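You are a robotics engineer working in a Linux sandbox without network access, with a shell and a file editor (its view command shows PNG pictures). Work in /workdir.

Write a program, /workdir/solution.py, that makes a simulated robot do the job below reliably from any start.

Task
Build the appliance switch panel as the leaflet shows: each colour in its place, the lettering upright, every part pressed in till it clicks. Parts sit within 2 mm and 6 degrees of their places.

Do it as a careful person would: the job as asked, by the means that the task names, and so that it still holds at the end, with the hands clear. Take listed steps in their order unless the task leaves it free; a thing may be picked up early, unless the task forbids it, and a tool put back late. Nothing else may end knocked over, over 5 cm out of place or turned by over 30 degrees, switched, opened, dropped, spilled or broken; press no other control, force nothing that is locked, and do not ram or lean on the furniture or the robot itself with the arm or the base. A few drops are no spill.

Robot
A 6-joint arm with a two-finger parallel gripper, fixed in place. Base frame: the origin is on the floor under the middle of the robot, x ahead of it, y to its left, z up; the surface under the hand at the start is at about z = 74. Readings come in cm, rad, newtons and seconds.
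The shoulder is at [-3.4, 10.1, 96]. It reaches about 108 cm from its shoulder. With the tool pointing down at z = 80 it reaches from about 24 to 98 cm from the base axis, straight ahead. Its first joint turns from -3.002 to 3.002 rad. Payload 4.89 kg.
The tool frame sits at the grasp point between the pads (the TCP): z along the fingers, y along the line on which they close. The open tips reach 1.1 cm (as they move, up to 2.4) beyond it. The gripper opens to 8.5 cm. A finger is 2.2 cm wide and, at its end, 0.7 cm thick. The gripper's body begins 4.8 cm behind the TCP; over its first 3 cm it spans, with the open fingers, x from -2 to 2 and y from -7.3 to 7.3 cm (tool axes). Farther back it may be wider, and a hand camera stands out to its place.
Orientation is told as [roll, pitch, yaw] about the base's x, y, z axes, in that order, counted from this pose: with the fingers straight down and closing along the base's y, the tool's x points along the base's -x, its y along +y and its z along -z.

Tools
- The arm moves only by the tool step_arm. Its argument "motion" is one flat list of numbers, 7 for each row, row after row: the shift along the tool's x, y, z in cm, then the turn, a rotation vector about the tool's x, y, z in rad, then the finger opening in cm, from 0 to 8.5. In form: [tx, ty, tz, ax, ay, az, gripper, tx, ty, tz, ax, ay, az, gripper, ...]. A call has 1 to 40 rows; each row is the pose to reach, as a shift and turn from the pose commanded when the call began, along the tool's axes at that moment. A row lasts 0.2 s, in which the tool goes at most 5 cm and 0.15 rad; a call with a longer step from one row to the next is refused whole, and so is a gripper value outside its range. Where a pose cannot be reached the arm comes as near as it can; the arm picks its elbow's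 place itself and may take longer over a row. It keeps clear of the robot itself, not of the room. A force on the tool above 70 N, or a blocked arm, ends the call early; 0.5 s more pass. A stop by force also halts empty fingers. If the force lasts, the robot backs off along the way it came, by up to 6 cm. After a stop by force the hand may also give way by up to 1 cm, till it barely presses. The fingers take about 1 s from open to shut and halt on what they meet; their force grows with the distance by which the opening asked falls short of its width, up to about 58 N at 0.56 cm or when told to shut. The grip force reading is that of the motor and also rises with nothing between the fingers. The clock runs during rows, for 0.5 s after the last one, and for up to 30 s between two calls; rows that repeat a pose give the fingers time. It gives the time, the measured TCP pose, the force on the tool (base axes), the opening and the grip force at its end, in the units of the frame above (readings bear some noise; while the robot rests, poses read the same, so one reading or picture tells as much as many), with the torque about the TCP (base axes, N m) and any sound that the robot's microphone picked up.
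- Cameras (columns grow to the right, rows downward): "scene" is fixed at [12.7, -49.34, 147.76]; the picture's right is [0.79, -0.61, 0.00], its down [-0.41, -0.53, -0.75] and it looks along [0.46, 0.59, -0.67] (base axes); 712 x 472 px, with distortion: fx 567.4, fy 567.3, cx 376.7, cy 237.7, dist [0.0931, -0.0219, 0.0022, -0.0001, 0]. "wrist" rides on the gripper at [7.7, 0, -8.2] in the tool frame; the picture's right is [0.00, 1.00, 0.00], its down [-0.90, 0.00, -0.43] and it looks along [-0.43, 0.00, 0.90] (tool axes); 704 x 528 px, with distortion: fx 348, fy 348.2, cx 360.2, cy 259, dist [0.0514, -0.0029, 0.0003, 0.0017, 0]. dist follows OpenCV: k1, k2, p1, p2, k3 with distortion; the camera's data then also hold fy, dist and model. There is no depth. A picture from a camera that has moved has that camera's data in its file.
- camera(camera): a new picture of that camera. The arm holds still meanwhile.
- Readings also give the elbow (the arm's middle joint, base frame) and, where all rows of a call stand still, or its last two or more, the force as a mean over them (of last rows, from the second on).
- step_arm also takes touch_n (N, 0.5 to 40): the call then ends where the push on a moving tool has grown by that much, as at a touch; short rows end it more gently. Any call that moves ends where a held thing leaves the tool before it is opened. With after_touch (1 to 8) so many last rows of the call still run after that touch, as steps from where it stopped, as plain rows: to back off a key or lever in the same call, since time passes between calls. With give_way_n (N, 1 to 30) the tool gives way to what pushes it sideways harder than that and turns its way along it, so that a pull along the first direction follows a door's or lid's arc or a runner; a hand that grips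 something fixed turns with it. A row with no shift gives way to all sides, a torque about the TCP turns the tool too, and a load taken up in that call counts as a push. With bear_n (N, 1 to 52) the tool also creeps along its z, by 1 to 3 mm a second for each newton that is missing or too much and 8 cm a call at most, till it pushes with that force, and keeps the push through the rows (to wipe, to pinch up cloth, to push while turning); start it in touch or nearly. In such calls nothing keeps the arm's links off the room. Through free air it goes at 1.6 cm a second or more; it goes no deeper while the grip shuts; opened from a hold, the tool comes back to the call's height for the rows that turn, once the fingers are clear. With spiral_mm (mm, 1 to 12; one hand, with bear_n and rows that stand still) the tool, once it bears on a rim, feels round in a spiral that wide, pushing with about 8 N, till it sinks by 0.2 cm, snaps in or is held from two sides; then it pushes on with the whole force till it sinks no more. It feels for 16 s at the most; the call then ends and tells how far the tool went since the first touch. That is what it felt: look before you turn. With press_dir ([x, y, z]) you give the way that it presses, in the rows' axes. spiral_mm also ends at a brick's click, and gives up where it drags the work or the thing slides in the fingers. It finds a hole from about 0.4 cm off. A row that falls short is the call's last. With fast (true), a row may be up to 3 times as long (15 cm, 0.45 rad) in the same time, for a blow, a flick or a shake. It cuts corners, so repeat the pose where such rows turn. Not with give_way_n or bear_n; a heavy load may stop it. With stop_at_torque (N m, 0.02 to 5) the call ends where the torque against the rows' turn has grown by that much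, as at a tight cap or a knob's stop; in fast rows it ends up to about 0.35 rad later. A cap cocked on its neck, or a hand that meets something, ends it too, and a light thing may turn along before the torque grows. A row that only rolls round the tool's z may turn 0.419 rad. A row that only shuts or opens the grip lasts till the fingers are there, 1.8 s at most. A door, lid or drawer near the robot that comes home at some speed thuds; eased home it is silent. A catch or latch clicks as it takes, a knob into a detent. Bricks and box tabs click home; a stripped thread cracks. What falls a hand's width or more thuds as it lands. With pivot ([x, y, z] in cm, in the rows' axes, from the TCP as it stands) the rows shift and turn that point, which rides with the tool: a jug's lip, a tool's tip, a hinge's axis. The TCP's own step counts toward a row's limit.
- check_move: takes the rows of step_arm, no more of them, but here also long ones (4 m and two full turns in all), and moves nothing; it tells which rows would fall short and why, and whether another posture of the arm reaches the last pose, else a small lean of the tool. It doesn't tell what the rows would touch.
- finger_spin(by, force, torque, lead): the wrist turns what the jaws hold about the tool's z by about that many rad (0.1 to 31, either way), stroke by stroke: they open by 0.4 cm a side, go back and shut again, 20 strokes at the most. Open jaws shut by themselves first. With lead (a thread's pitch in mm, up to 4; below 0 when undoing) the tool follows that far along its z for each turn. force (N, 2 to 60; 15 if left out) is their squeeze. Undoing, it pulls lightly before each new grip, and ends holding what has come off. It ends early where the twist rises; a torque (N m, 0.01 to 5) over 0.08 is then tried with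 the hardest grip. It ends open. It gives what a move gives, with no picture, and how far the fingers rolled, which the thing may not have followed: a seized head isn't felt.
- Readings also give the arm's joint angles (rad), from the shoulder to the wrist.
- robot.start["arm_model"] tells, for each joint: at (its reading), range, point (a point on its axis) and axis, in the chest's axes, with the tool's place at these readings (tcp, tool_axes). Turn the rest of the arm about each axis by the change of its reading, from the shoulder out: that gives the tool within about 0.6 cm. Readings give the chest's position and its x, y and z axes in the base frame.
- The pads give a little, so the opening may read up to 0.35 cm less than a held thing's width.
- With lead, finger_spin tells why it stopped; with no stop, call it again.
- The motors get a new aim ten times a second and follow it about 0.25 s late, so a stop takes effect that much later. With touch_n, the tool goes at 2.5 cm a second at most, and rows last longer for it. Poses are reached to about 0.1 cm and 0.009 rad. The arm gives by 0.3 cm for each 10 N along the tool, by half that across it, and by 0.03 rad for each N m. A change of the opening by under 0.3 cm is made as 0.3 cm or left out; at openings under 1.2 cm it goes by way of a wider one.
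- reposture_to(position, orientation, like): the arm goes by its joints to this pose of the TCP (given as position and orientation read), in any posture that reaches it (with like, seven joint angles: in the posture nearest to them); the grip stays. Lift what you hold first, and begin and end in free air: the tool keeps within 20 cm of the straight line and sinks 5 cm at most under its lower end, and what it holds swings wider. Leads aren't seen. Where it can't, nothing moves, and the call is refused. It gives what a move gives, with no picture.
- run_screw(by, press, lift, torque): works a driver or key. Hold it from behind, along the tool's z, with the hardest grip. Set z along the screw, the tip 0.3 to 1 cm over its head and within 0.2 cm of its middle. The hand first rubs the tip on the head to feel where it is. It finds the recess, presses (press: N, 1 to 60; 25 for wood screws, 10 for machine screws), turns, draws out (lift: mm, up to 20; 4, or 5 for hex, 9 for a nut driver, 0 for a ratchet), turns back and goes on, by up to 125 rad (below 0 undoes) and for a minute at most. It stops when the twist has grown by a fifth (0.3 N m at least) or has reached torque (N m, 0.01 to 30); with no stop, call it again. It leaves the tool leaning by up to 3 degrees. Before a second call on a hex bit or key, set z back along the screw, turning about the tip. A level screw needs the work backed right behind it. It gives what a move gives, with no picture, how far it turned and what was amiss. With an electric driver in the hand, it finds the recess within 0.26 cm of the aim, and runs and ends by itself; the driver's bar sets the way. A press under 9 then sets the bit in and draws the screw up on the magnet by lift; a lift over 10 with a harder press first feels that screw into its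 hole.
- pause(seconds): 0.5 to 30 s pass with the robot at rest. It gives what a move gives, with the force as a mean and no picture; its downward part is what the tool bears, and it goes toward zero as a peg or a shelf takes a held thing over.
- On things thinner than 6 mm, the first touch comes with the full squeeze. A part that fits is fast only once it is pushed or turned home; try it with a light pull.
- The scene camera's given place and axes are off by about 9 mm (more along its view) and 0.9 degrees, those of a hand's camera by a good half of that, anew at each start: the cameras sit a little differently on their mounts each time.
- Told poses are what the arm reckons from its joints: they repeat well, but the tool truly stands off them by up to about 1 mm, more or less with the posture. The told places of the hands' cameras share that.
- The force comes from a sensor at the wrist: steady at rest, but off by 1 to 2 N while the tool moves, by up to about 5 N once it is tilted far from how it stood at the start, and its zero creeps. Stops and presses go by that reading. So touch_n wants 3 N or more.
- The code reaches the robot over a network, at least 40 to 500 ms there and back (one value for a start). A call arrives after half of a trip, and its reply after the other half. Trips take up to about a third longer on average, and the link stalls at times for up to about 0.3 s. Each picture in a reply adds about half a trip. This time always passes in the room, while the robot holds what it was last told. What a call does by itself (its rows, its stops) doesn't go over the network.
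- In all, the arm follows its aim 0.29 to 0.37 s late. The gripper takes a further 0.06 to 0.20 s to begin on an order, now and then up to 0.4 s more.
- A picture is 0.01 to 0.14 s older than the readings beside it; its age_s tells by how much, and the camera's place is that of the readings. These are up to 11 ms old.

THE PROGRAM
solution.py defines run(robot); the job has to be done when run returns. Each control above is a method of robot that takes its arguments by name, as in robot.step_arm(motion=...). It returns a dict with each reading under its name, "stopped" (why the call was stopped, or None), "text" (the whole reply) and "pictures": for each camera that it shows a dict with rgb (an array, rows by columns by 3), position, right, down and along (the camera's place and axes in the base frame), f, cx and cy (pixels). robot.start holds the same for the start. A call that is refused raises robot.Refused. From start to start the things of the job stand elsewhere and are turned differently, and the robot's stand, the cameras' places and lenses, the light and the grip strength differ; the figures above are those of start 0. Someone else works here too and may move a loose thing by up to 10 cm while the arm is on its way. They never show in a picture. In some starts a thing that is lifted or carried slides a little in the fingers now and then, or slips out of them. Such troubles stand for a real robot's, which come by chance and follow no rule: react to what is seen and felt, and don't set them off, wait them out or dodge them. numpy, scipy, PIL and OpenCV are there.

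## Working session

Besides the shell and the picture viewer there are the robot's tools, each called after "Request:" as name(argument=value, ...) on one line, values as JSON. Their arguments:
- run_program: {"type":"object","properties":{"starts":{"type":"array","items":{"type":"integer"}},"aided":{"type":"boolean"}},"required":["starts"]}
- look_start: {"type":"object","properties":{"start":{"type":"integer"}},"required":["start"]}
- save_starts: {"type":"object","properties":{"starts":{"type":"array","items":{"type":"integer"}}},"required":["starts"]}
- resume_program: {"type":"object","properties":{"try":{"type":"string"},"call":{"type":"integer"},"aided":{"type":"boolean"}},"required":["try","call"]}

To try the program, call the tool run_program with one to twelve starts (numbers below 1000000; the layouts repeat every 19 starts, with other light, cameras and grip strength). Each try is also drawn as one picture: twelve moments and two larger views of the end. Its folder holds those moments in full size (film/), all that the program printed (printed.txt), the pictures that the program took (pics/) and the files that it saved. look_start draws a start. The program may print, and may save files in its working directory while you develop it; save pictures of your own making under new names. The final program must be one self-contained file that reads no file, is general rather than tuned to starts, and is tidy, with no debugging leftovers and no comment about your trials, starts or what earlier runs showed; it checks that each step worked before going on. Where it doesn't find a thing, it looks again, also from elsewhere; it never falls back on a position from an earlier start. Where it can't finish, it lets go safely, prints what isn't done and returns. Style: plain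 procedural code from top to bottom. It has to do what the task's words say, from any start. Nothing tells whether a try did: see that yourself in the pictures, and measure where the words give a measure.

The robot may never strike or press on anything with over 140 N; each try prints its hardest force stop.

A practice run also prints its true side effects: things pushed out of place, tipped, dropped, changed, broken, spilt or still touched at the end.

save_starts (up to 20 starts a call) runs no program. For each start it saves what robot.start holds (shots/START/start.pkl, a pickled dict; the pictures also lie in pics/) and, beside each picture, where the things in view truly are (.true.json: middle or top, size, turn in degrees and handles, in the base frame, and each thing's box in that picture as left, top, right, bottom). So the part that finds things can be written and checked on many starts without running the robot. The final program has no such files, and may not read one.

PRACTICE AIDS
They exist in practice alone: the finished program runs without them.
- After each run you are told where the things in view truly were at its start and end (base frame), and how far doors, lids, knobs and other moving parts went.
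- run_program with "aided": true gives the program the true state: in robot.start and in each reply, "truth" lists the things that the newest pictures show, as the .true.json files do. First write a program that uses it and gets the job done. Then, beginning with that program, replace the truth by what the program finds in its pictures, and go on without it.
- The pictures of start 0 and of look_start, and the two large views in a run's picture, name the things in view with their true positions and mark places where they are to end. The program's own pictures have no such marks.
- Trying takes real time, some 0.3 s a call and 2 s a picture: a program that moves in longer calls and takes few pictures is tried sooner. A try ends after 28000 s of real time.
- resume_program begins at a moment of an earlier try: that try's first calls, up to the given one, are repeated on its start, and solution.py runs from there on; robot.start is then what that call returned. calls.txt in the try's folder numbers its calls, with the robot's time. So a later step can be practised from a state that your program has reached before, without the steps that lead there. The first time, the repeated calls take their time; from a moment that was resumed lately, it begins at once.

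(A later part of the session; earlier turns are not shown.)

```bash
cd /workdir && cat src/a_math.py src/b_models.py src/c_arm.py
```

```text
from contextlib import suppress

import cv2
import numpy as np
from scipy.optimize import least_squares
from scipy.spatial import ConvexHull
from scipy.spatial.transform import Rotation

# Lengths are in cm, angles in rad, forces in N. A pose is a 4x4 matrix.
X, Y, Z = np.eye(3)
DOWN = np.diag([-1.0, 1.0, -1.0])
DEG = np.pi / 180
TABLE = 74.0
TRIES = 8

state = {}


class Stuck(Exception):
    """A step that cannot be carried out."""


# ---------------------------------------------------------------- geometry

def rot(vector):
    return cv2.Rodrigues(np.array(vector, float))[0]


def rotvec(R):
    return Rotation.from_matrix(R).as_rotvec()


def pose(p=(0, 0, 0), R=np.eye(3)):
    T = np.eye(4)
    T[:3, :3], T[:3, 3] = R, p
    return T


def inv(T):
    return pose(-T[:3, :3].T @ T[:3, 3], T[:3, :3].T)


def apply(T, points):
    return np.asarray(points) @ T[:3, :3].T + T[:3, 3]


def shifted(T, by):
    return pose(T[:3, 3] + by, T[:3, :3])


def spun(T, angle):
    """T turned about its own z."""
    return T @ pose(R=rot(Z * angle))


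def nudged(T, v):
    """T moved by v[:3] and turned about its own origin by v[3:], in base axes."""
    return pose(T[:3, 3] + v[:3], rot(v[3:]) @ T[:3, :3])


def difference(A, B):
    """The nudge that takes pose B to pose A."""
    return np.r_[A[:3, 3] - B[:3, 3], rotvec(A[:3, :3] @ B[:3, :3].T)]


def norm(v):
    return np.linalg.norm(v, axis=-1)


def unit(v):
    return v / np.maximum(norm(v), 1e-12)[..., None]


def wrap(angle):
    return (angle + np.pi) % (2 * np.pi) - np.pi


def lattice(*axes):
    return np.stack(np.meshgrid(*axes, indexing="ij"), -1).reshape(-1, len(axes)).astype(float)


# ---------------------------------------------------------------- the kit

def solid(colour, *levels, at=(0, 0)):
    """A convex solid, built up from levels (z, half length, half width) or (z, radius)."""
    circle = np.array([[np.cos(a), np.sin(a)] for a in np.arange(24) * 15 * DEG])
    square = np.array([[1, 1], [-1, 1], [-1, -1], [1, -1]])
    outline = square if len(levels[0]) == 3 else circle
    V = np.array([np.c_[outline * half + at, np.full(len(outline), z)] for z, *half in levels], float)
    W = np.roll(V, -1, 1)
    sides = unit(np.cross((W - V)[:-1], V[1:] - V[:-1]))
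    lid = np.tile(Z, (1, len(outline), 1))
    faces = np.concatenate([-lid, sides, lid])
    rings = np.stack([V, W, faces[:-1], faces[1:]], 2).reshape(-1, 4, 3)
    ribs = np.stack([V[:-1], V[1:], sides, np.roll(sides, 1, 1)], 2).reshape(-1, 4, 3)
    planes = np.c_[sides.reshape(-1, 3), (sides * V[:-1]).sum(-1).ravel()]
    return {
        "colour": colour,
        "corners": V.reshape(-1, 3),
        "edges": np.concatenate([rings, ribs]),
        "planes": np.vstack([planes, [0, 0, -1, -levels[0][0]], [0, 0, 1, levels[-1][0]]]),
    }


def brick(colour, x0, x1, y0, y1, z0, z1):
    half = abs(x1 - x0) / 2, abs(y1 - y0) / 2
    return solid(colour, (z0, *half), (z1, *half), at=((x0 + x1) / 2, (y0 + y1) / 2))


def contains(body, points, margin=0.0):
    return (points @ body["planes"][:, :3].T - body["planes"][:, 3] < margin).all(-1)


def shape(solids, gap=0.25):
    """Solids with samples (point, direction, both face normals) of the edges that can show."""
    samples = []
    for body in solids:
        rows = []
        for a, b, n1, n2 in body["edges"]:
            count = max(1, int(norm(b - a) / gap))
            rows += [(a + (b - a) * (i + 0.5) / count, unit(b - a), n1, n2) for i in range(count)]
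        rows = np.array(rows)
        aside = 0.03 * unit(rows[:, 2] - rows[:, 3])
        for other in solids:
            if other["colour"] == body["colour"]:
                keep = ~contains(other, rows[:, 0] + aside, -1e-3) & ~contains(other, rows[:, 0] - aside, -1e-3)
                rows, aside = rows[keep], aside[keep]
        samples.append(rows)
    return {"solids": solids, "samples": np.concatenate(samples),
            "corners": np.concatenate([body["corners"] for body in solids])}


def box_shape():
    solids = [brick("wood", -9, 9, -10, 10, 0, 1.2), brick("pale", -7.03, 7.03, -7.03, 7.03, 1.2, 1.5),
              brick("red", 5.84, 7.03, 5.84, 7.03, 4.7, 5.5)]
    for s, mark in ((1, "green"), (-1, "blue")):
        solids += [brick("pale", s * 7.03, s * 7.3, -7.3, 7.3, 1.2, 5.5),
                   brick("pale", -7.03, 7.03, s * 7.03, s * 7.3, 1.2, 5.5),
                   solid("hole", (1.48, 1.02), (1.505, 1.02), at=(-2, s * 2.4)),
                   solid(mark, (1.48, 0.34, 1.5), (1.52, 0.34, 1.5), at=(3, s * 2.8))]
        for t in (1, -1):
            solids += [brick("pale", s * 5.46, s * 7.03, t * 5.46, t * 7.03, 1.5, 4.7),
                       solid("pale", (1.5, 0.12, 2.08), (1.88, 0.12, 2.08), at=(3 + t * 0.8, s * 2.8)),
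                       solid("pale", (1.5, 0.92, 0.12), (1.88, 0.92, 0.12), at=(3, s * 2.8 + t * 2.2))]
    return shape(solids, 0.5)


def plate_solids(colour, half, bar, rail, end, thick, notch=0.0):
    """A square plate with two windows, one on each side of its middle bar."""
    return [brick(colour, -bar, bar, -end, end, 0, thick),
            brick(colour, -half, -rail, -end, end, 0, thick),
            brick(colour, rail, half, -end, end, 0, thick),
            brick(colour, -half, half, -half, -end, 0, thick),
            brick(colour, -half, 0, end, half, 0, thick),
            brick(colour, 0, half, end, half - notch, 0, thick),
            brick(colour, 0, half - notch, end, half, 0, thick)]


def module_shape(colour, top):
    """The lamp's end is +x, and z counts from the underside of the flange."""
    solids = [solid("dark", (-2.0, 1.65, 1.0), (-1.67, 1.8, 1.15), (0, 1.8, 1.15)),
              solid("dark", (0, 2.1, 1.21), (0.17, 2.1, 1.21)),
              solid(colour, (0.17, 1.5, 1.2), (1.15, 1.5, 1.2))]
    tops = {"rocker": solid(colour, (1.15, 1.11, 0.9), (1.4, 1.11, 0.9)),
            "spindle": solid("pale", (1.15, 0.3), (2.08, 0.3)),
            "pocket": solid("hole", (1.13, 1.1, 0.65), (1.155, 1.1, 0.65))}
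    return shape(solids + [tops[top]])


def block_shape(colour):
    screws = [solid("yellow", (1.38, 0.25), (1.405, 0.25), at=(0, y)) for y in (-1.35, -0.45, 0.45, 1.35)]
    return shape([solid(colour, (0, 0.5, 1.9), (0.25, 0.6, 2.0), (1.4, 0.6, 2.0)), *screws], 0.12)


BOX = box_shape()
BOX_FLOOR = shape([body for body in BOX["solids"] if body["colour"] in ("hole", "green", "blue")])
LEAFLET_FOOT = shape([brick("pale", 0, 3, -21, 21, 0, 0.1), brick("table", -3, 0, -24, 24, 0, 0.1),
                      brick("table", 0, 3, 21, 24, 0, 0.1), brick("table", 0, 3, -24, -21, 0, 0.1)], 2)
SHAPES = {
    "box": BOX,
    "stand": shape([brick("wood", -6.3, 6.3, -8.2, 8.2, 0, 1.0)], 2),
    "leaflet": shape([brick("pale", 0.55 * z - 0.5, 20, -21.5, 21.5, z, z + 3.5) for z in np.arange(0, 28, 3.5)], 9),
    "grommet": shape([solid("dark", (0, 0.78), (0.4, 0.98), (0.81, 1.0)),
                      solid("dark", (0.81, 1.25), (1.72, 1.25), (2.03, 0.9))], 0.12),
    "earth block": block_shape("green"),
    "neutral block": block_shape("blue"),
    "frame": shape(plate_solids("pale", 6.95, 1.26, 4.95, 5.01, 0.8, notch=1.23)
                   + [brick("red", 5.8, 6.8, 3.57, 5.6, 0.78, 0.81)], 0.5),
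    "oven": module_shape("red", "rocker"),
    "hob": module_shape("orange", "rocker"),
    "fridge": module_shape("blue", "rocker"),
    "dishwasher": module_shape("green", "rocker"),
    "dimmer": module_shape("pale", "spindle"),
    "fan": module_shape("pale", "spindle"),
    "microwave": module_shape("yellow", "rocker"),
    "fuse": module_shape("brown", "pocket"),
    "cover": shape(plate_solids("pale", 7.5, 1.53, 4.69, 5.14, 0.7), 0.5),
    "knob": shape([solid("dark", (0, 1.05), (1.32, 1.05), (1.4, 0.9))], 0.12),
    "carrier": shape([solid("red", (0, 0.93, 0.45), (0.31, 1.06, 0.6), (1.15, 1.06, 0.6)),
                      solid("red", (1.15, 1.2, 0.8), (1.33, 1.2, 0.8), (1.88, 1.115, 0.73))], 0.12),
}
PLATES = ("frame", "cover")
MODULES = ("oven", "hob", "fridge", "dishwasher", "dimmer", "fan", "microwave", "fuse")
ROCKERS = ("oven", "hob", "fridge", "dishwasher", "microwave")
ROUND = ("grommet", "knob")
SMALL = MODULES + ROUND + ("earth block", "neutral block", "carrier")

# The leaflet's steps: each part with its place in the box's frame.
STEPS = [
    ("grommet", (-2, 2.4, 0.7)), ("grommet", (-2, -2.4, 0.7)),
    ("earth block", (3, 2.8, 1.5)), ("neutral block", (3, -2.8, 1.5)),
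    ("frame", (0, 0, 4.7)),
    *[(name, (3.1 if i < 4 else -3.1, 3.75 - 2.5 * (i % 4), 5.5)) for i, name in enumerate(MODULES)],
    ("cover", (0, 0, 5.75)),
    ("knob", (-3.1, 3.75, 6.76)), ("knob", (-3.1, 1.25, 6.76)),
    ("carrier", (-3.1, -3.75, 5.65)),
]

# How a part is held for fitting, across its x: the width there and the point between the fingertips.
# Then heights over its place: where it is lined up, where it would meet the rim of its seat, and
# below which it is inside that seat.
FITTING = {
    "grommet": {"width": 2.5, "tips": (0, 0, 1.05), "hover": 3.0, "rim": 0.8, "inside": 0.55},
    "earth block": {"width": 1.2, "tips": (0, 0, 0.62), "hover": 2.5, "rim": 0.4, "inside": 0.26},
    "neutral block": {"width": 1.2, "tips": (0, 0, 0.62), "hover": 2.5, "rim": 0.4, "inside": 0.26},
    "frame": {"width": 3.52, "tips": (0, 0, 0.17), "hover": 2.2, "rim": 0.8, "inside": 0.6},
    **dict.fromkeys(MODULES, {"width": 3.0, "tips": (0, 0, 0.35), "hover": 4.8, "rim": 2.0, "inside": 1.72}),
    "cover": {"width": 3.06, "tips": (0, -0.4, 0.4), "hover": 2.8, "rim": 0.95, "inside": 0.6},
    "knob": {"width": 2.1, "tips": (0, 0, 0.5), "hover": 2.2, "rim": 0.85, "inside": 0.55},
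    "carrier": {"width": 2.38, "tips": (0, 0, 1.2), "hover": 3.2, "rim": 1.0, "inside": 0.9},
}


# ---------------------------------------------------------------- the arm

def read_arm_model(start):
    model = start["arm_model"]
    chest = pose(start["chest position"], np.array(start["chest axes"]).T)
    used = [i for i, axis in enumerate(model["axis"]) if any(axis)]
    state["arm"] = {
        "at": np.array(model["at"])[used],
        "range": np.array(model["range"])[used],
        "points": apply(chest, np.array(model["point"])[used]),
        "axes": unit(np.array(model["axis"])[used] @ chest[:3, :3].T),
        "tool": reported_pose(start),
    }


def forward(q):
    """The tool's pose, and each joint's point and axis, at joint angles q."""
    arm, T, points, axes = state["arm"], np.eye(4), [], []
    for turn, point, axis in zip(q - arm["at"], arm["points"], arm["axes"]):
        points.append(T[:3, :3] @ point + T[:3, 3])
        axes.append(T[:3, :3] @ axis)
        R = rot(axis * turn)
        T = T @ pose(point - R @ point, R)
    return T @ arm["tool"], np.array(points), np.array(axes)


def bearing(p):
    offset = p - state["arm"]["points"][0]
    return np.arctan2(offset[1], offset[0])


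def lean_and_yaw(T):
    """The tool's lean (a level rotation vector) and its yaw, unwrapped about the wrist's middle."""
    axis = np.cross(-Z, T[:3, 2])
    lean = unit(axis) * np.arctan2(norm(axis), -T[2, 2])
    R = rot(-lean) @ T[:3, :3] @ DOWN
    middle = bearing(T[:3, 3]) - 0.25
    return np.r_[lean[:2], middle + wrap(np.arctan2(R[1, 0], R[0, 0]) - middle)]


def joints_for(T):
    """Joint angles for a tool pose in the present posture, or None if out of easy reach."""
    arm = state["arm"]
    q = arm["at"].copy()
    q[0] += bearing(T[:3, 3]) - bearing(arm["tool"][:3, 3])
    q[5] += q[0] - arm["at"][0] - lean_and_yaw(T)[2] + lean_and_yaw(arm["tool"])[2]
    for _ in range(25):
        now, points, axes = forward(q)
        error = difference(T, now)
        if norm(error[:3]) < 0.05 and norm(error[3:]) < 0.002:
            low, high = arm["range"].T
            free = (q > low + 0.12).all() and (q < high - 0.12).all()
            return q if free and q[2] > 0.25 and np.sin(q[4]) > 0.35 else None
        J = np.c_[np.cross(axes, now[:3, 3] - points), 30 * axes].T
        step = np.linalg.solve(J.T @ J + 0.5 * np.eye(6), J.T @ (error * [1, 1, 1, 30, 30, 30]))
        q = q + step / max(1, np.abs(step).max() / 0.4)
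    return None


def reported_pose(reply):
    return pose(reply["position"], Rotation.from_euler("xyz", reply["orientation"]).as_matrix() @ DOWN)


def between(A, B, step, turn=0.13):
    """Evenly spaced poses from A (left out) to B."""
    a, b = lean_and_yaw(A), lean_and_yaw(B)
    way = B[:3, 3] - A[:3, 3]
    count = max(1, int(np.ceil(max(norm(way) / step, norm(b - a) / turn))))
    poses = []
    for share in np.arange(1, count + 1) / count:
        c = a + (b - a) * share
        poses.append(pose(A[:3, 3] + way * share, rot([c[0], c[1], 0]) @ rot(Z * c[2]) @ DOWN))
    return poses


def move(*targets, opening=None, step=4.0, **options):
    """Takes the tool through the target poses; returns False if it was stopped on the way."""
    if opening is not None:
        state["opening"] = float(np.clip(opening, 0, 8.5))
    rows = []
    for target in targets:
        rows += between(rows[-1] if rows else state["aim"], target, step)
    for first in range(0, len(rows), 40):
        part, origin = rows[first:first + 40], state["aim"]
        motion = []
        for row in part:
            local = inv(origin) @ row
            motion += [*local[:3, 3], *rotvec(local[:3, :3]), state["opening"]]
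        reply = state["robot"].step_arm(motion=[float(v) for v in motion], **options)
        state.update(reply=reply, tool=reported_pose(reply), aim=part[-1])
        state["heard"] += str(reply.get("heard", "")) + " "
        if reply["stopped"] or "bear_n" in options:
            state["aim"] = state["tool"]
            return not reply["stopped"]
    return True


def true_up():
    """Goes on from the measured pose if that has drifted from the aim by more than the joints' play."""
    drift = difference(state["aim"], state["tool"])
    if norm(drift[:3]) > 0.1 or norm(drift[3:]) > 0.012:
        state["aim"] = state["tool"]
```

```bash
cd /workdir && cat src/d_camera.py src/e_find.py
```

```text
# ---------------------------------------------------------------- the hand camera

def finger_reach(opening):
    """How far the fingertips stand beyond the TCP."""
    return np.sqrt(33.06 - (opening / 2 - 0.55) ** 2) - 3.3


def finger_outlines(opening):
    """Corners of convex pieces that hold the fingers and their links, in the tool frame."""
    inner, tip = opening / 2, finger_reach(opening)
    pieces = []
    for side in (1, -1):
        pad = lattice([-1.12, 1.12], [inner, inner + 0.8], [tip - 3.9, tip])
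        back = lattice([-0.85, 0.85], [inner + 0.7, inner + 1.5], [tip - 4.5, tip - 0.2])
        link = np.vstack([lattice([-1.5, 1.5], [inner, inner + 2.2], [tip - 3.7]),
                          lattice([-1.9, 1.9], [inner - 0.3, inner + 3.3], [tip - 4.8]),
                          lattice([-2, 2], [0.5, 7.4], [-6.5])])
        pieces += [piece * [1, side, 1] for piece in (pad, back, link)]
    return pieces + [lattice([-2, 2], [-4, 4], [-7, -4.8])]


def camera_pose(view, skew):
    return view["told"] @ pose(skew[:3], rot(skew[3:]))


def project(view, points):
    """Pixels of points that are given in the camera's frame."""
    depth = np.maximum(points[..., 2], 0.5)
    x, y = points[..., 0] / depth, points[..., 1] / depth
    k1, k2, p1, p2, k3 = view["dist"]
    r = np.minimum(x * x + y * y, 4)
    s = 1 + r * (k1 + r * (k2 + r * k3))
    return np.stack([view["cx"] + view["f"] * (x * s + 2 * p1 * x * y + p2 * (r + 2 * x * x)),
                     view["cy"] + view["fy"] * (y * s + p1 * (r + 2 * y * y) + 2 * p2 * x * y)], -1)


def pixels(view, points):
    return project(view, apply(inv(view["eye"]), points))


def on_level(view, uv, height):
    """Where the rays of these pixels meet a level plane."""
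    K = np.array([[view["f"], 0, view["cx"]], [0, view["fy"], view["cy"]], [0, 0, 1]])
    flat = cv2.undistortPoints(np.array(uv, float).reshape(-1, 1, 2), K, np.array(view["dist"]))[:, 0]
    eye = view["eye"]
    rays = np.c_[flat, np.ones(len(flat))] @ eye[:3, :3].T
    return eye[:3, 3] + rays * ((height - eye[2, 3]) / np.minimum(rays[:, 2], -1e-3))[:, None]


def paint(canvas, uv, value=1):
    hull = cv2.convexHull(np.round(np.clip(uv, -2000, 2000) * 16).astype(np.int32))
    cv2.fillConvexPoly(canvas, hull, value, cv2.LINE_8, 4)


def block_out(view, outlines, margin=3):
    """The same view, with the convex pieces given by their corners left out of account."""
    mask = np.zeros(view["free"].shape, np.uint8)
    eye = inv(view["eye"])
    for corners in outlines:
        local = apply(eye, corners)
        if local[:, 2].max() > 1:
            paint(mask, project(view, local))
    mask = cv2.dilate(mask, np.ones((2 * margin + 1,) * 2, np.uint8))
    return {**view, "free": view["free"] & (mask == 0)}


def make_view(picture, opening):
    view = dict(picture)
    view["told"] = pose(picture["position"], np.c_[picture["right"], picture["down"], picture["along"]])
    view["tool"] = view["told"] @ inv(state["mount"])
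    view["eye"] = camera_pose(view, state["skew"])
    view["image"] = cv2.GaussianBlur(np.asarray(picture["rgb"], np.float32), (0, 0), 0.8)
    view["free"] = np.ones(view["image"].shape[:2], bool)
    margin = 3 if state["skew"].any() else 20
    return block_out(view, [apply(view["tool"], piece) for piece in finger_outlines(opening)], margin)


def sample(image, uv):
    grid = uv.reshape(len(uv), -1, 2).astype(np.float32)
    values = cv2.remap(image, grid, None, cv2.INTER_LINEAR, borderMode=cv2.BORDER_REPLICATE)
    return values.reshape(*uv.shape[:-1], *image.shape[2:])


def in_picture(view, uv, border=5):
    height, width = view["free"].shape
    seen = (uv > border).all(-1) & (uv < [width - 1 - border, height - 1 - border]).all(-1)
    column, row = np.round(uv[seen]).astype(int).T
    seen[seen] = view["free"][row, column]
    return seen


# ---------------------------------------------------------------- fitting shapes to edges

def hidden(solids, points, eye):
    """Which points a solid hides from the eye."""
    out = np.zeros(len(points), bool)
    for body in solids:
        normals, offsets = body["planes"][:, :3], body["planes"][:, 3]
        rate = (eye - points) @ normals.T + 1e-9
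        t = (offsets - 0.015 - points @ normals.T) / rate
        out |= np.where(rate < 0, t, 0).max(1) < np.where(rate > 0, t, 1).min(1)
    return out


def visible_edges(view, model, M):
    """Edge samples in sight, with pixels and normals; M takes the model into the camera's frame."""
    E, eye = model["samples"], inv(M)[:3, 3]
    a, b = (E[:, 2:] * (eye - E[:, :1])).sum(-1).T
    E = E[(a * b < 0) | ((a > 0) & ((E[:, 2] * E[:, 3]).sum(1) < 0.85))]
    E = E[in_picture(view, project(view, apply(M, E[:, 0])))]
    E = E[~hidden(model["solids"], E[:, 0], eye)]
    uv = project(view, apply(M, E[:, 0]))
    along = unit(project(view, apply(M, E[:, 0] + 0.01 * E[:, 1])) - uv)
    return E, uv, along[:, ::-1] * [-1, 1]


def find_edges(view, uv, normals, reach):
    """The offset to the likeliest edge along each normal, and a weight for it."""
    if not len(uv):
        return np.zeros(0), np.zeros(0)
    steps = np.arange(-2 * reach - 1.5, 2 * reach + 1.6, 0.5)
    line = uv[:, None] + steps[:, None] * normals[:, None]
    along = (normals[:, ::-1] * [1, -1])[:, None]
    profile = sum(sample(view["image"], line + k * along) for k in (-1, 0, 1)) / 3
    slope = norm(profile[:, 2:] - profile[:, :-2])
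    a, b, c, steps = slope[:, :-2], slope[:, 1:-1], slope[:, 2:], steps[2:-2]
    merit = np.where((b >= a) & (b > c), np.sqrt(b) * np.exp(-0.5 * (steps / reach) ** 2), 0)
    best = np.arange(len(uv)), merit.argmax(1)
    offsets = steps[best[1]] + 0.25 * (a - c)[best] / np.minimum((a - 2 * b + c)[best], -1e-6)
    return offsets, np.where(merit[best] > 0, np.clip((b[best] - 2) / 12, 0, 1), 0)


def best_shift(view, model, T, span, depths=(0,)):
    """T moved by up to span cm across the line of sight, and by one of the depths along it,
    to where its edges match best."""
    eye = view["eye"]
    best = 0, T
    for depth in depths:
        trial = shifted(T, depth * unit(T[:3, 3] - eye[:3, 3]))
        edges, uv, normals = visible_edges(view, model, inv(eye) @ trial)
        if len(uv) < 10:
            continue
        scale = view["f"] / apply(inv(eye) @ trial, edges[:, 0])[:, 2].mean()
        steps = np.arange(-np.ceil(span * scale), np.ceil(span * scale) + 1)
        shifts = lattice(steps, steps)
        thin = slice(None, None, 1 + len(uv) // 200)
        at, across = uv[thin, None] + shifts, normals[thin, None]
        slope = norm(sample(view["image"], at + across) - sample(view["image"], at - across))
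        merit = np.sqrt(np.minimum(slope, 60)).mean(0)
        if merit.max() > best[0]:
            best = merit.max(), shifted(trial, eye[:3, :2] @ shifts[merit.argmax()] / scale)
    return best[1]


def fit(pairs, place, spread, reaches):
    """Adjusts a vector v so that, for each (view, model) of pairs, the model at place(v) in the
    camera's frame lies on the view's edges. spread is the expected size of v's entries.
    Returns v and the share of edge points that were matched."""
    spread = np.array(spread, float)
    v = np.zeros(len(spread))
    for reach in reaches:
        found = []
        for (view, model), M in zip(pairs, place(v)):
            edges, uv, normals = visible_edges(view, model, M)
            offsets, weights = find_edges(view, uv, normals, reach)
            found.append((view, edges[:, 0], uv + offsets[:, None] * normals, normals, weights))
        weights = np.concatenate([row[4] for row in found])
        if weights.sum() < 8:
            return v, 0.0

        def misses(v):
            return np.concatenate([((project(view, apply(M, points)) - goal) * normals).sum(1)
                                   for (view, points, goal, normals, _), M in zip(found, place(v))])

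        miss = misses(v)
        J = np.stack([misses(v + step) - miss for step in np.diag(spread) * 0.01], 1) / 0.01
        u = np.zeros(len(v))
        for _ in range(4):
            w = weights / (1 + ((miss + J @ u) / (0.4 * reach)) ** 2)
            u = -np.linalg.solve(J.T * w @ J + 4 * np.eye(len(v)), J.T * w @ miss + 4 * v / spread)
        v = v + u * spread
    return v, float(np.mean((np.abs(miss + J @ u) < 1) & (weights > 0.15)))


def fit_pose(views, model, T, spread, reaches=(3, 2, 1.5, 1, 1)):
    """The model's pose near T that matches the views' edges, and how well it does."""
    eyes = [inv(view["eye"]) for view in views]
    v, match = fit([(view, model) for view in views], lambda v: [eye @ nudged(T, v) for eye in eyes],
                   spread, reaches)
    return nudged(T, v), match


def fit_in_hand(view, model, T, spread):
    """The same for a pose in the tool frame."""
    tool = inv(view["eye"]) @ view["tool"]
    v, match = fit([(view, model)], lambda v: [tool @ nudged(T, v)], spread, (4, 3, 2, 1.5, 1, 1))
    return nudged(T, v), match


def as_seen(view, model, T):
    """A model of just those edges that show clearly, each moved to where the view has it."""
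    M = inv(view["eye"]) @ T
    edges, uv, normals = visible_edges(view, model, M)
    offsets, weights = find_edges(view, uv, normals, 2)
    depths = apply(M, edges[:, 0])[:, 2]
    edges[:, 0] += (normals * (offsets * depths / view["f"])[:, None]) @ M[:2, :3]
    return {"solids": [], "samples": edges[weights > 0.25]}


def calibrate(views, box):
    """Finds the camera's offset on its mount and the box's pose; returns the pose and its match."""
    spread = np.array([0.6, 0.6, 0.8, 0.01, 0.01, 0.01, 1, 1, 0.03, 0.0003, 0.0003, 0.03])

    def place(v):
        return [inv(camera_pose(view, state["skew"] + v[:6])) @ nudged(box, v[6:]) for view in views]

    for model, span in ((BOX_FLOOR, 2.7), (BOX_FLOOR, 0.8), (BOX, 0.4)):
        views = [{**view, "eye": camera_pose(view, state["skew"])} for view in views]
        depths = np.linspace(-span, span, 7)
        seen = [inv(view["eye"]) @ best_shift(view, model, box, span, depths) for view in views]

        def misses(v):
            rows = [(M - S)[:3, 3] / [0.05, 0.05, 0.2] for M, S in zip(place(v), seen)]
            return np.r_[np.ravel(rows), v / spread]

        v = least_squares(misses, np.zeros(12), x_scale=spread, loss="soft_l1").x
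        state["skew"], box = state["skew"] + v[:6], nudged(box, v[6:])
    v, match = fit([(view, BOX) for view in views], place, spread, (4, 3, 2, 2, 1.5, 1, 1, 1))
    state["skew"] = state["skew"] + v[:6]
    return nudged(box, v[6:]), match


# ---------------------------------------------------------------- finding things

# Colours in log space: hue in degrees, strength and its spread, spread across the hue,
# and lightness against the table nearby with its spread.
COLOURS = {
    "table": (49, 0.35, 0.06, 0.02, -0.03, 0.18),
    "dark": (30, 0.03, 0.09, 0.04, -0.85, 0.26),
    "pale": (45, 0.0, 0.08, 0.035, 0.28, 0.3),
    "wood": (60, 0.21, 0.04, 0.02, 0.12, 0.15),
    "hole": (45, 0.32, 0.12, 0.06, -0.8, 0.45),
    "brown": (34, 0.36, 0.11, 0.035, -0.15, 0.28),
    "red": (6, 0.85, 0.22, 0.08, 0.15, 0.28),
    "orange": (51, 0.87, 0.22, 0.09, 0.28, 0.25),
    "yellow": (83, 1.05, 0.3, 0.07, 0.3, 0.25),
    "green": (137, 0.6, 0.16, 0.14, -0.1, 0.3),
    "blue": (237, 0.55, 0.16, 0.08, 0.05, 0.3),
}


def hue_axes(colour):
    return rot(Z * COLOURS[colour][0] * DEG)[:2, :2].astype(np.float32)


TABLE_CHROMA = hue_axes("table")[:, 0] * COLOURS["table"][1]


def chroma_and_light(image):
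    logs = np.log(image + 8)
    return logs[..., :2] - logs[..., 1:], logs.max(-1)


def colour_cast(view):
    """The camera's tint, from the bare table that fills most of the view."""
    chroma = chroma_and_light(view["image"])[0][view["free"]][::7]
    usual = np.median(chroma, 0)
    for _ in range(3):
        usual = np.median(chroma[norm(chroma - usual) < 0.1], 0)
    return usual - TABLE_CHROMA


def colour_evidence(view):
    """For each colour a map that is positive where a pixel has it and is not bare table."""
    chroma, light = chroma_and_light(view["image"])
    chroma = chroma - state["cast"]
    bare = ((norm(chroma - TABLE_CHROMA) < 0.12) & view["free"]).astype(np.float32)
    sums = cv2.resize(np.dstack([light * bare, bare]), None, fx=1 / 8, fy=1 / 8, interpolation=cv2.INTER_AREA)
    sums = cv2.GaussianBlur(sums, (0, 0), 5) + 0.02 * sums.mean((0, 1)) + np.float32([5e-4, 1e-4])
    light = light - cv2.resize(sums[..., 0] / sums[..., 1], bare.shape[::-1])
    glaring = view["image"].min(-1) > 228
    chroma[glaring], light[glaring] = 0, np.maximum(light[glaring], 0.5)
    costs = {}
    for colour, (_, strength, along, across, lightness, spread) in COLOURS.items():
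        turned = cv2.transform(chroma, hue_axes(colour).T)
        costs[colour] = 0.5 * (((turned[..., 0] - strength) / along) ** 2 + (turned[..., 1] / across) ** 2
                               + ((light - lightness) / spread) ** 2)
    bar = np.minimum(costs["table"] - 1, 4.5)
    evidence = {colour: np.clip(bar - cost, -2.5, 3.5) for colour, cost in costs.items()}
    return {**evidence, "table": np.clip(4.5 - costs["table"], -2.5, 3.5), "light": light}


def middle(model):
    return (model["corners"].min(0) + model["corners"].max(0)) / 2


def radius(model):
    return norm(model["corners"] - middle(model)).max()


def standing(model, R):
    """The model's pose when it is turned by R and touches z = 0, over the origin."""
    return pose(-R @ middle(model) * [1, 1, 0] - Z * (model["corners"] @ R[2]).min(), R)


def resting(model, up):
    """The model's pose at rest on z = 0, with its axis 'up' on top."""
    faces = ConvexHull(model["corners"] - middle(model)).equations
    under = faces[np.argmax(faces[:, :3] @ up / faces[:, 3])]
    return standing(model, Rotation.align_vectors([-Z], [under[:3]])[0].as_matrix())


def turned_about(T, point, angle):
    return pose(point, rot(Z * angle)) @ shifted(T, -point)


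def window(view, centre, half, cells):
    """The evidence within half cm of a point, resampled to so many cells for each cm."""
    uv = pixels(view, centre)
    zoom = cells * apply(inv(view["eye"]), centre)[2] / view["f"]
    size = 2 * int(half * cells * 1.25) + 1
    corner = uv - (size // 2) / zoom
    warp = np.c_[zoom * np.eye(2), -zoom * corner]
    maps = {colour: cv2.warpAffine(values * view["free"], warp, (size, size)) for colour, values in view["evidence"].items()}
    return {"view": view, "maps": maps, "corner": corner, "zoom": zoom, "cells": cells}


def stamp(maps, model, uv, eye_height):
    """Slides a model's silhouette, given by its corners' pixels about a centre, over evidence maps.
    Returns the best score and the centre's pixel there."""
    half = min(int(np.abs(uv).max()) + 4, (min(maps["table"].shape) - 1) // 2)
    labels = np.zeros((2 * half + 1,) * 2, np.uint8)
    pieces = np.split(uv + half, np.cumsum([len(body["corners"]) for body in model["solids"]])[:-1])
    colours = list(dict.fromkeys(body["colour"] for body in model["solids"]))
    for body, piece in sorted(zip(model["solids"], pieces),
                              key=lambda pair: -np.abs(pair[0]["corners"][[0, -1], 2] - eye_height).min()):
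        paint(labels, piece, 1 + colours.index(body["colour"]))
    rim = (cv2.dilate(labels, np.ones((7, 7), np.uint8)) > 0) & (labels == 0)
    scores = 0
    for index, colour in enumerate(colours, 1):
        inside = (labels == index).astype(np.float32)
        kernel = inside - rim * np.float32(0.5 * inside.sum() / max(1, (labels > 0).sum()))
        scores = scores + cv2.matchTemplate(maps[colour], kernel, cv2.TM_CCORR)
    _, score, _, place = cv2.minMaxLoc(scores)
    return score, np.array(place) + half


def correlate(patch, model, T):
    """The best score for the model, turned as in T, anywhere in a window, and its pose there."""
    view, centre = patch["view"], apply(T, middle(model))
    uv = pixels(view, np.vstack([centre, apply(T, model["corners"])]))
    eye_height = apply(inv(T), view["eye"][:3, 3])[2]
    score, place = stamp(patch["maps"], model, (uv[1:] - uv[0]) * patch["zoom"], eye_height)
    found = on_level(view, [place / patch["zoom"] + patch["corner"]], centre[2])[0]
    return score / patch["cells"] ** 2, shifted(T, found - centre)


def plan_view(views, centre, half, colours, cell=0.35):
    """The views' mean evidence on a level grid about centre; rows run along y, columns along x."""
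    steps = np.arange(-half, half, cell)
    grid = centre + np.dstack([*np.meshgrid(steps, steps), np.zeros((len(steps),) * 2)])
    sums, count = dict.fromkeys(colours, 0), 0.01
    for view in views:
        uv = pixels(view, grid)
        seen = in_picture(view, uv).astype(np.float32)
        count = count + seen
        for colour in colours:
            sums[colour] = sums[colour] + sample(view["evidence"][colour], uv) * seen
    return grid, {colour: sums[colour] / count for colour in colours}


def search_flat(views, model, centre, span, turns=(-180, 180)):
    """The pose of a large, flat thing whose marked face is level with centre, within span cm of it."""
    colours = {"table"} | {body["colour"] for body in model["solids"]}
    grid, maps = plan_view(views, centre, span + radius(model) + 2, colours)
    cell = grid[0, 1, 0] - grid[0, 0, 0]

    def trial(degrees):
        R = rot(Z * degrees * DEG)
        score, (column, row) = stamp(maps, model, (model["corners"] @ R.T)[:, :2] / cell, 100)
        return score, degrees, pose(grid[row, column] * [1, 1, 0] + Z * TABLE, R)

    rough = max(map(trial, np.arange(*turns, 6)), key=lambda option: option[0])[1]
    return max(map(trial, rough + np.arange(-4, 5)), key=lambda option: option[0])[2]


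def find_plate(views, name, centre, span):
    """The frame or the cover, on its stand or on the table."""
    model = SHAPES[name]
    T = search_flat(views, model, centre * [1, 1, 0] + Z * (TABLE + 1.8), span, (-180, 180) if name == "frame" else (-90, 90))
    view = max(views, key=lambda view: share_in_sight(view, name, shifted(T, Z)))
    T = best_shift(view, model, shifted(T, Z), 0.6, np.arange(-0.9, 2, 0.3))
    T, match = fit_pose([view], model, T, [0.3, 0.3, 0.3, 0.03, 0.03, 0.03], (4, 3, 2, 1.5, 1, 1))
    return {"name": name, "pose": T, "match": match, "sight": share_in_sight(view, name, T)}


def search(view, names, centre, span):
    """The likeliest of the named things, at rest within span cm of centre."""
    size = max(radius(SHAPES[name]) for name in names)
    patch = window(view, centre, size + span + 0.5, 20 / size)
    level = pose(centre * [1, 1, 0] + Z * TABLE)
    trials = []
    for name in names:
        for index, (rest, turns) in enumerate(RESTS[name]):
            score, T = max((correlate(patch, SHAPES[name], level @ pose(R=rot(Z * yaw)) @ rest)
                            for yaw in np.arange(0, turns, 15) * DEG), key=lambda option: option[0])
            odds = 1 if index == 0 else 0.8
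            trials.append((score * odds, odds, name, T))
    found = []
    for _, odds, name, T in sorted(trials, key=lambda trial: -trial[0])[:4]:
        model = SHAPES[name]
        centre = apply(T, middle(model))
        patch = window(view, centre, size + 1, 30 / size)
        score, T = max((correlate(patch, model, turned_about(T, centre, yaw * DEG)) for yaw in range(-9, 10, 3)),
                       key=lambda option: option[0])
        T, match = fit_pose([view], model, T, [0.3, 0.3, 0.01, 0.02, 0.02, 0.1])
        area = (silhouette(view, name, T) & view["free"]).sum() * (patch["zoom"] / patch["cells"]) ** 2
        found.append({"name": name, "pose": T, "match": match, "rank": score * odds * (1 + match),
                      "real": score > 1.3 * max(area, 1) and match > (0.35 if odds == 1 else 0.55),
                      "sight": share_in_sight(view, name, T)})
    return max(found, key=lambda thing: thing["rank"])


def outlines(name, T):
    return [apply(T, body["corners"]) for body in SHAPES[name]["solids"]]


def silhouette(view, name, T):
    mask = np.zeros(view["free"].shape, np.uint8)
    for corners in outlines(name, T):
        paint(mask, pixels(view, corners))
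    return mask > 0


def share_in_sight(view, name, T):
    return in_picture(view, pixels(view, apply(T, SHAPES[name]["samples"][:, 0]))).mean()


def head_lightness(view, T):
    """How light the upper face of a module's head is, against the table."""
    points = lattice(np.linspace(-1, 1, 6), np.linspace(-1, 1, 6), np.linspace(-1, 1, 6)) * 0.7
    up = np.argmax(np.abs(T[2, :3]))
    points[:, up] = np.sign(T[2, up])
    uv = pixels(view, apply(T, points * [1.5, 1.2, 0.49] + Z * 0.66))
    return np.median(sample(view["evidence"]["light"], uv))


def small_parts(view, centre, reach):
    """The small parts that a view shows within reach cm of centre."""
    vivid = np.max([view["evidence"][colour] for colour in set(TINTS.values())], 0) > 1
    scale = view["f"] / norm(view["eye"][:3, 3] - centre)
    density = cv2.GaussianBlur((vivid & view["free"]).astype(np.float32), (0, 0), 0.6 * scale)
    rows, columns = np.nonzero((density == cv2.dilate(density, np.ones((9, 9)))) & (density > 0.3))
    parts = []
    for row, column in sorted(zip(rows, columns), key=lambda at: -density[at]):
        seed = on_level(view, [(column, row)], TABLE + 1.2)[0]
        if norm((seed - centre)[:2]) > reach or not view["free"][row, column]:
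            continue
        near = window(view, seed, 3.5, 4)["maps"]
        amount = {colour: (values > 1).sum() / 16 for colour, values in near.items()}
        names = [name for name in SMALL if amount[TINTS[name]] > (0.4 if name in MODULES else 1)
                 and (name not in MODULES or amount["dark"] + amount["hole"] > 1.5)]
        if not names or amount["table"] < 10:
            continue
        part = search(view, [name for name in names if name != "fan"], seed, 1.5)
        if part["real"]:
            if part["name"] == "dimmer":
                part["lights"] = [head_lightness(view, part["pose"])]
            parts.append(part)
            view = block_out(view, outlines(part["name"], part["pose"]), 1)
    return parts


TINTS = {name: SHAPES[name]["solids"][2 if name in MODULES else 0]["colour"] for name in SMALL}


def rests(name):
    """Ways to lie on the table, each with the turn in degrees after which it looks the same."""
    if name in MODULES:
        ways = (-Y, 360), (Z, 180), (X, 360), (-Z, 180)
    elif name == "carrier":
        ways = (Z, 180), (Y, 360), (X, 360), (-Z, 180)
    elif name == "grommet":
        ways = (Z, 1), (rot(Z * 7.5 * DEG) @ X, 360), (-Z, 1)
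    elif name == "knob":
        ways = (Z, 1), (rot(Z * 7.5 * DEG) @ X, 180)
    else:
        ways = (Z, 180), (X, 180), (-X, 180), (-Z, 180)
    return [(resting(SHAPES[name], up), turns) for up, turns in ways]


RESTS = {name: rests(name) for name in SMALL}
```

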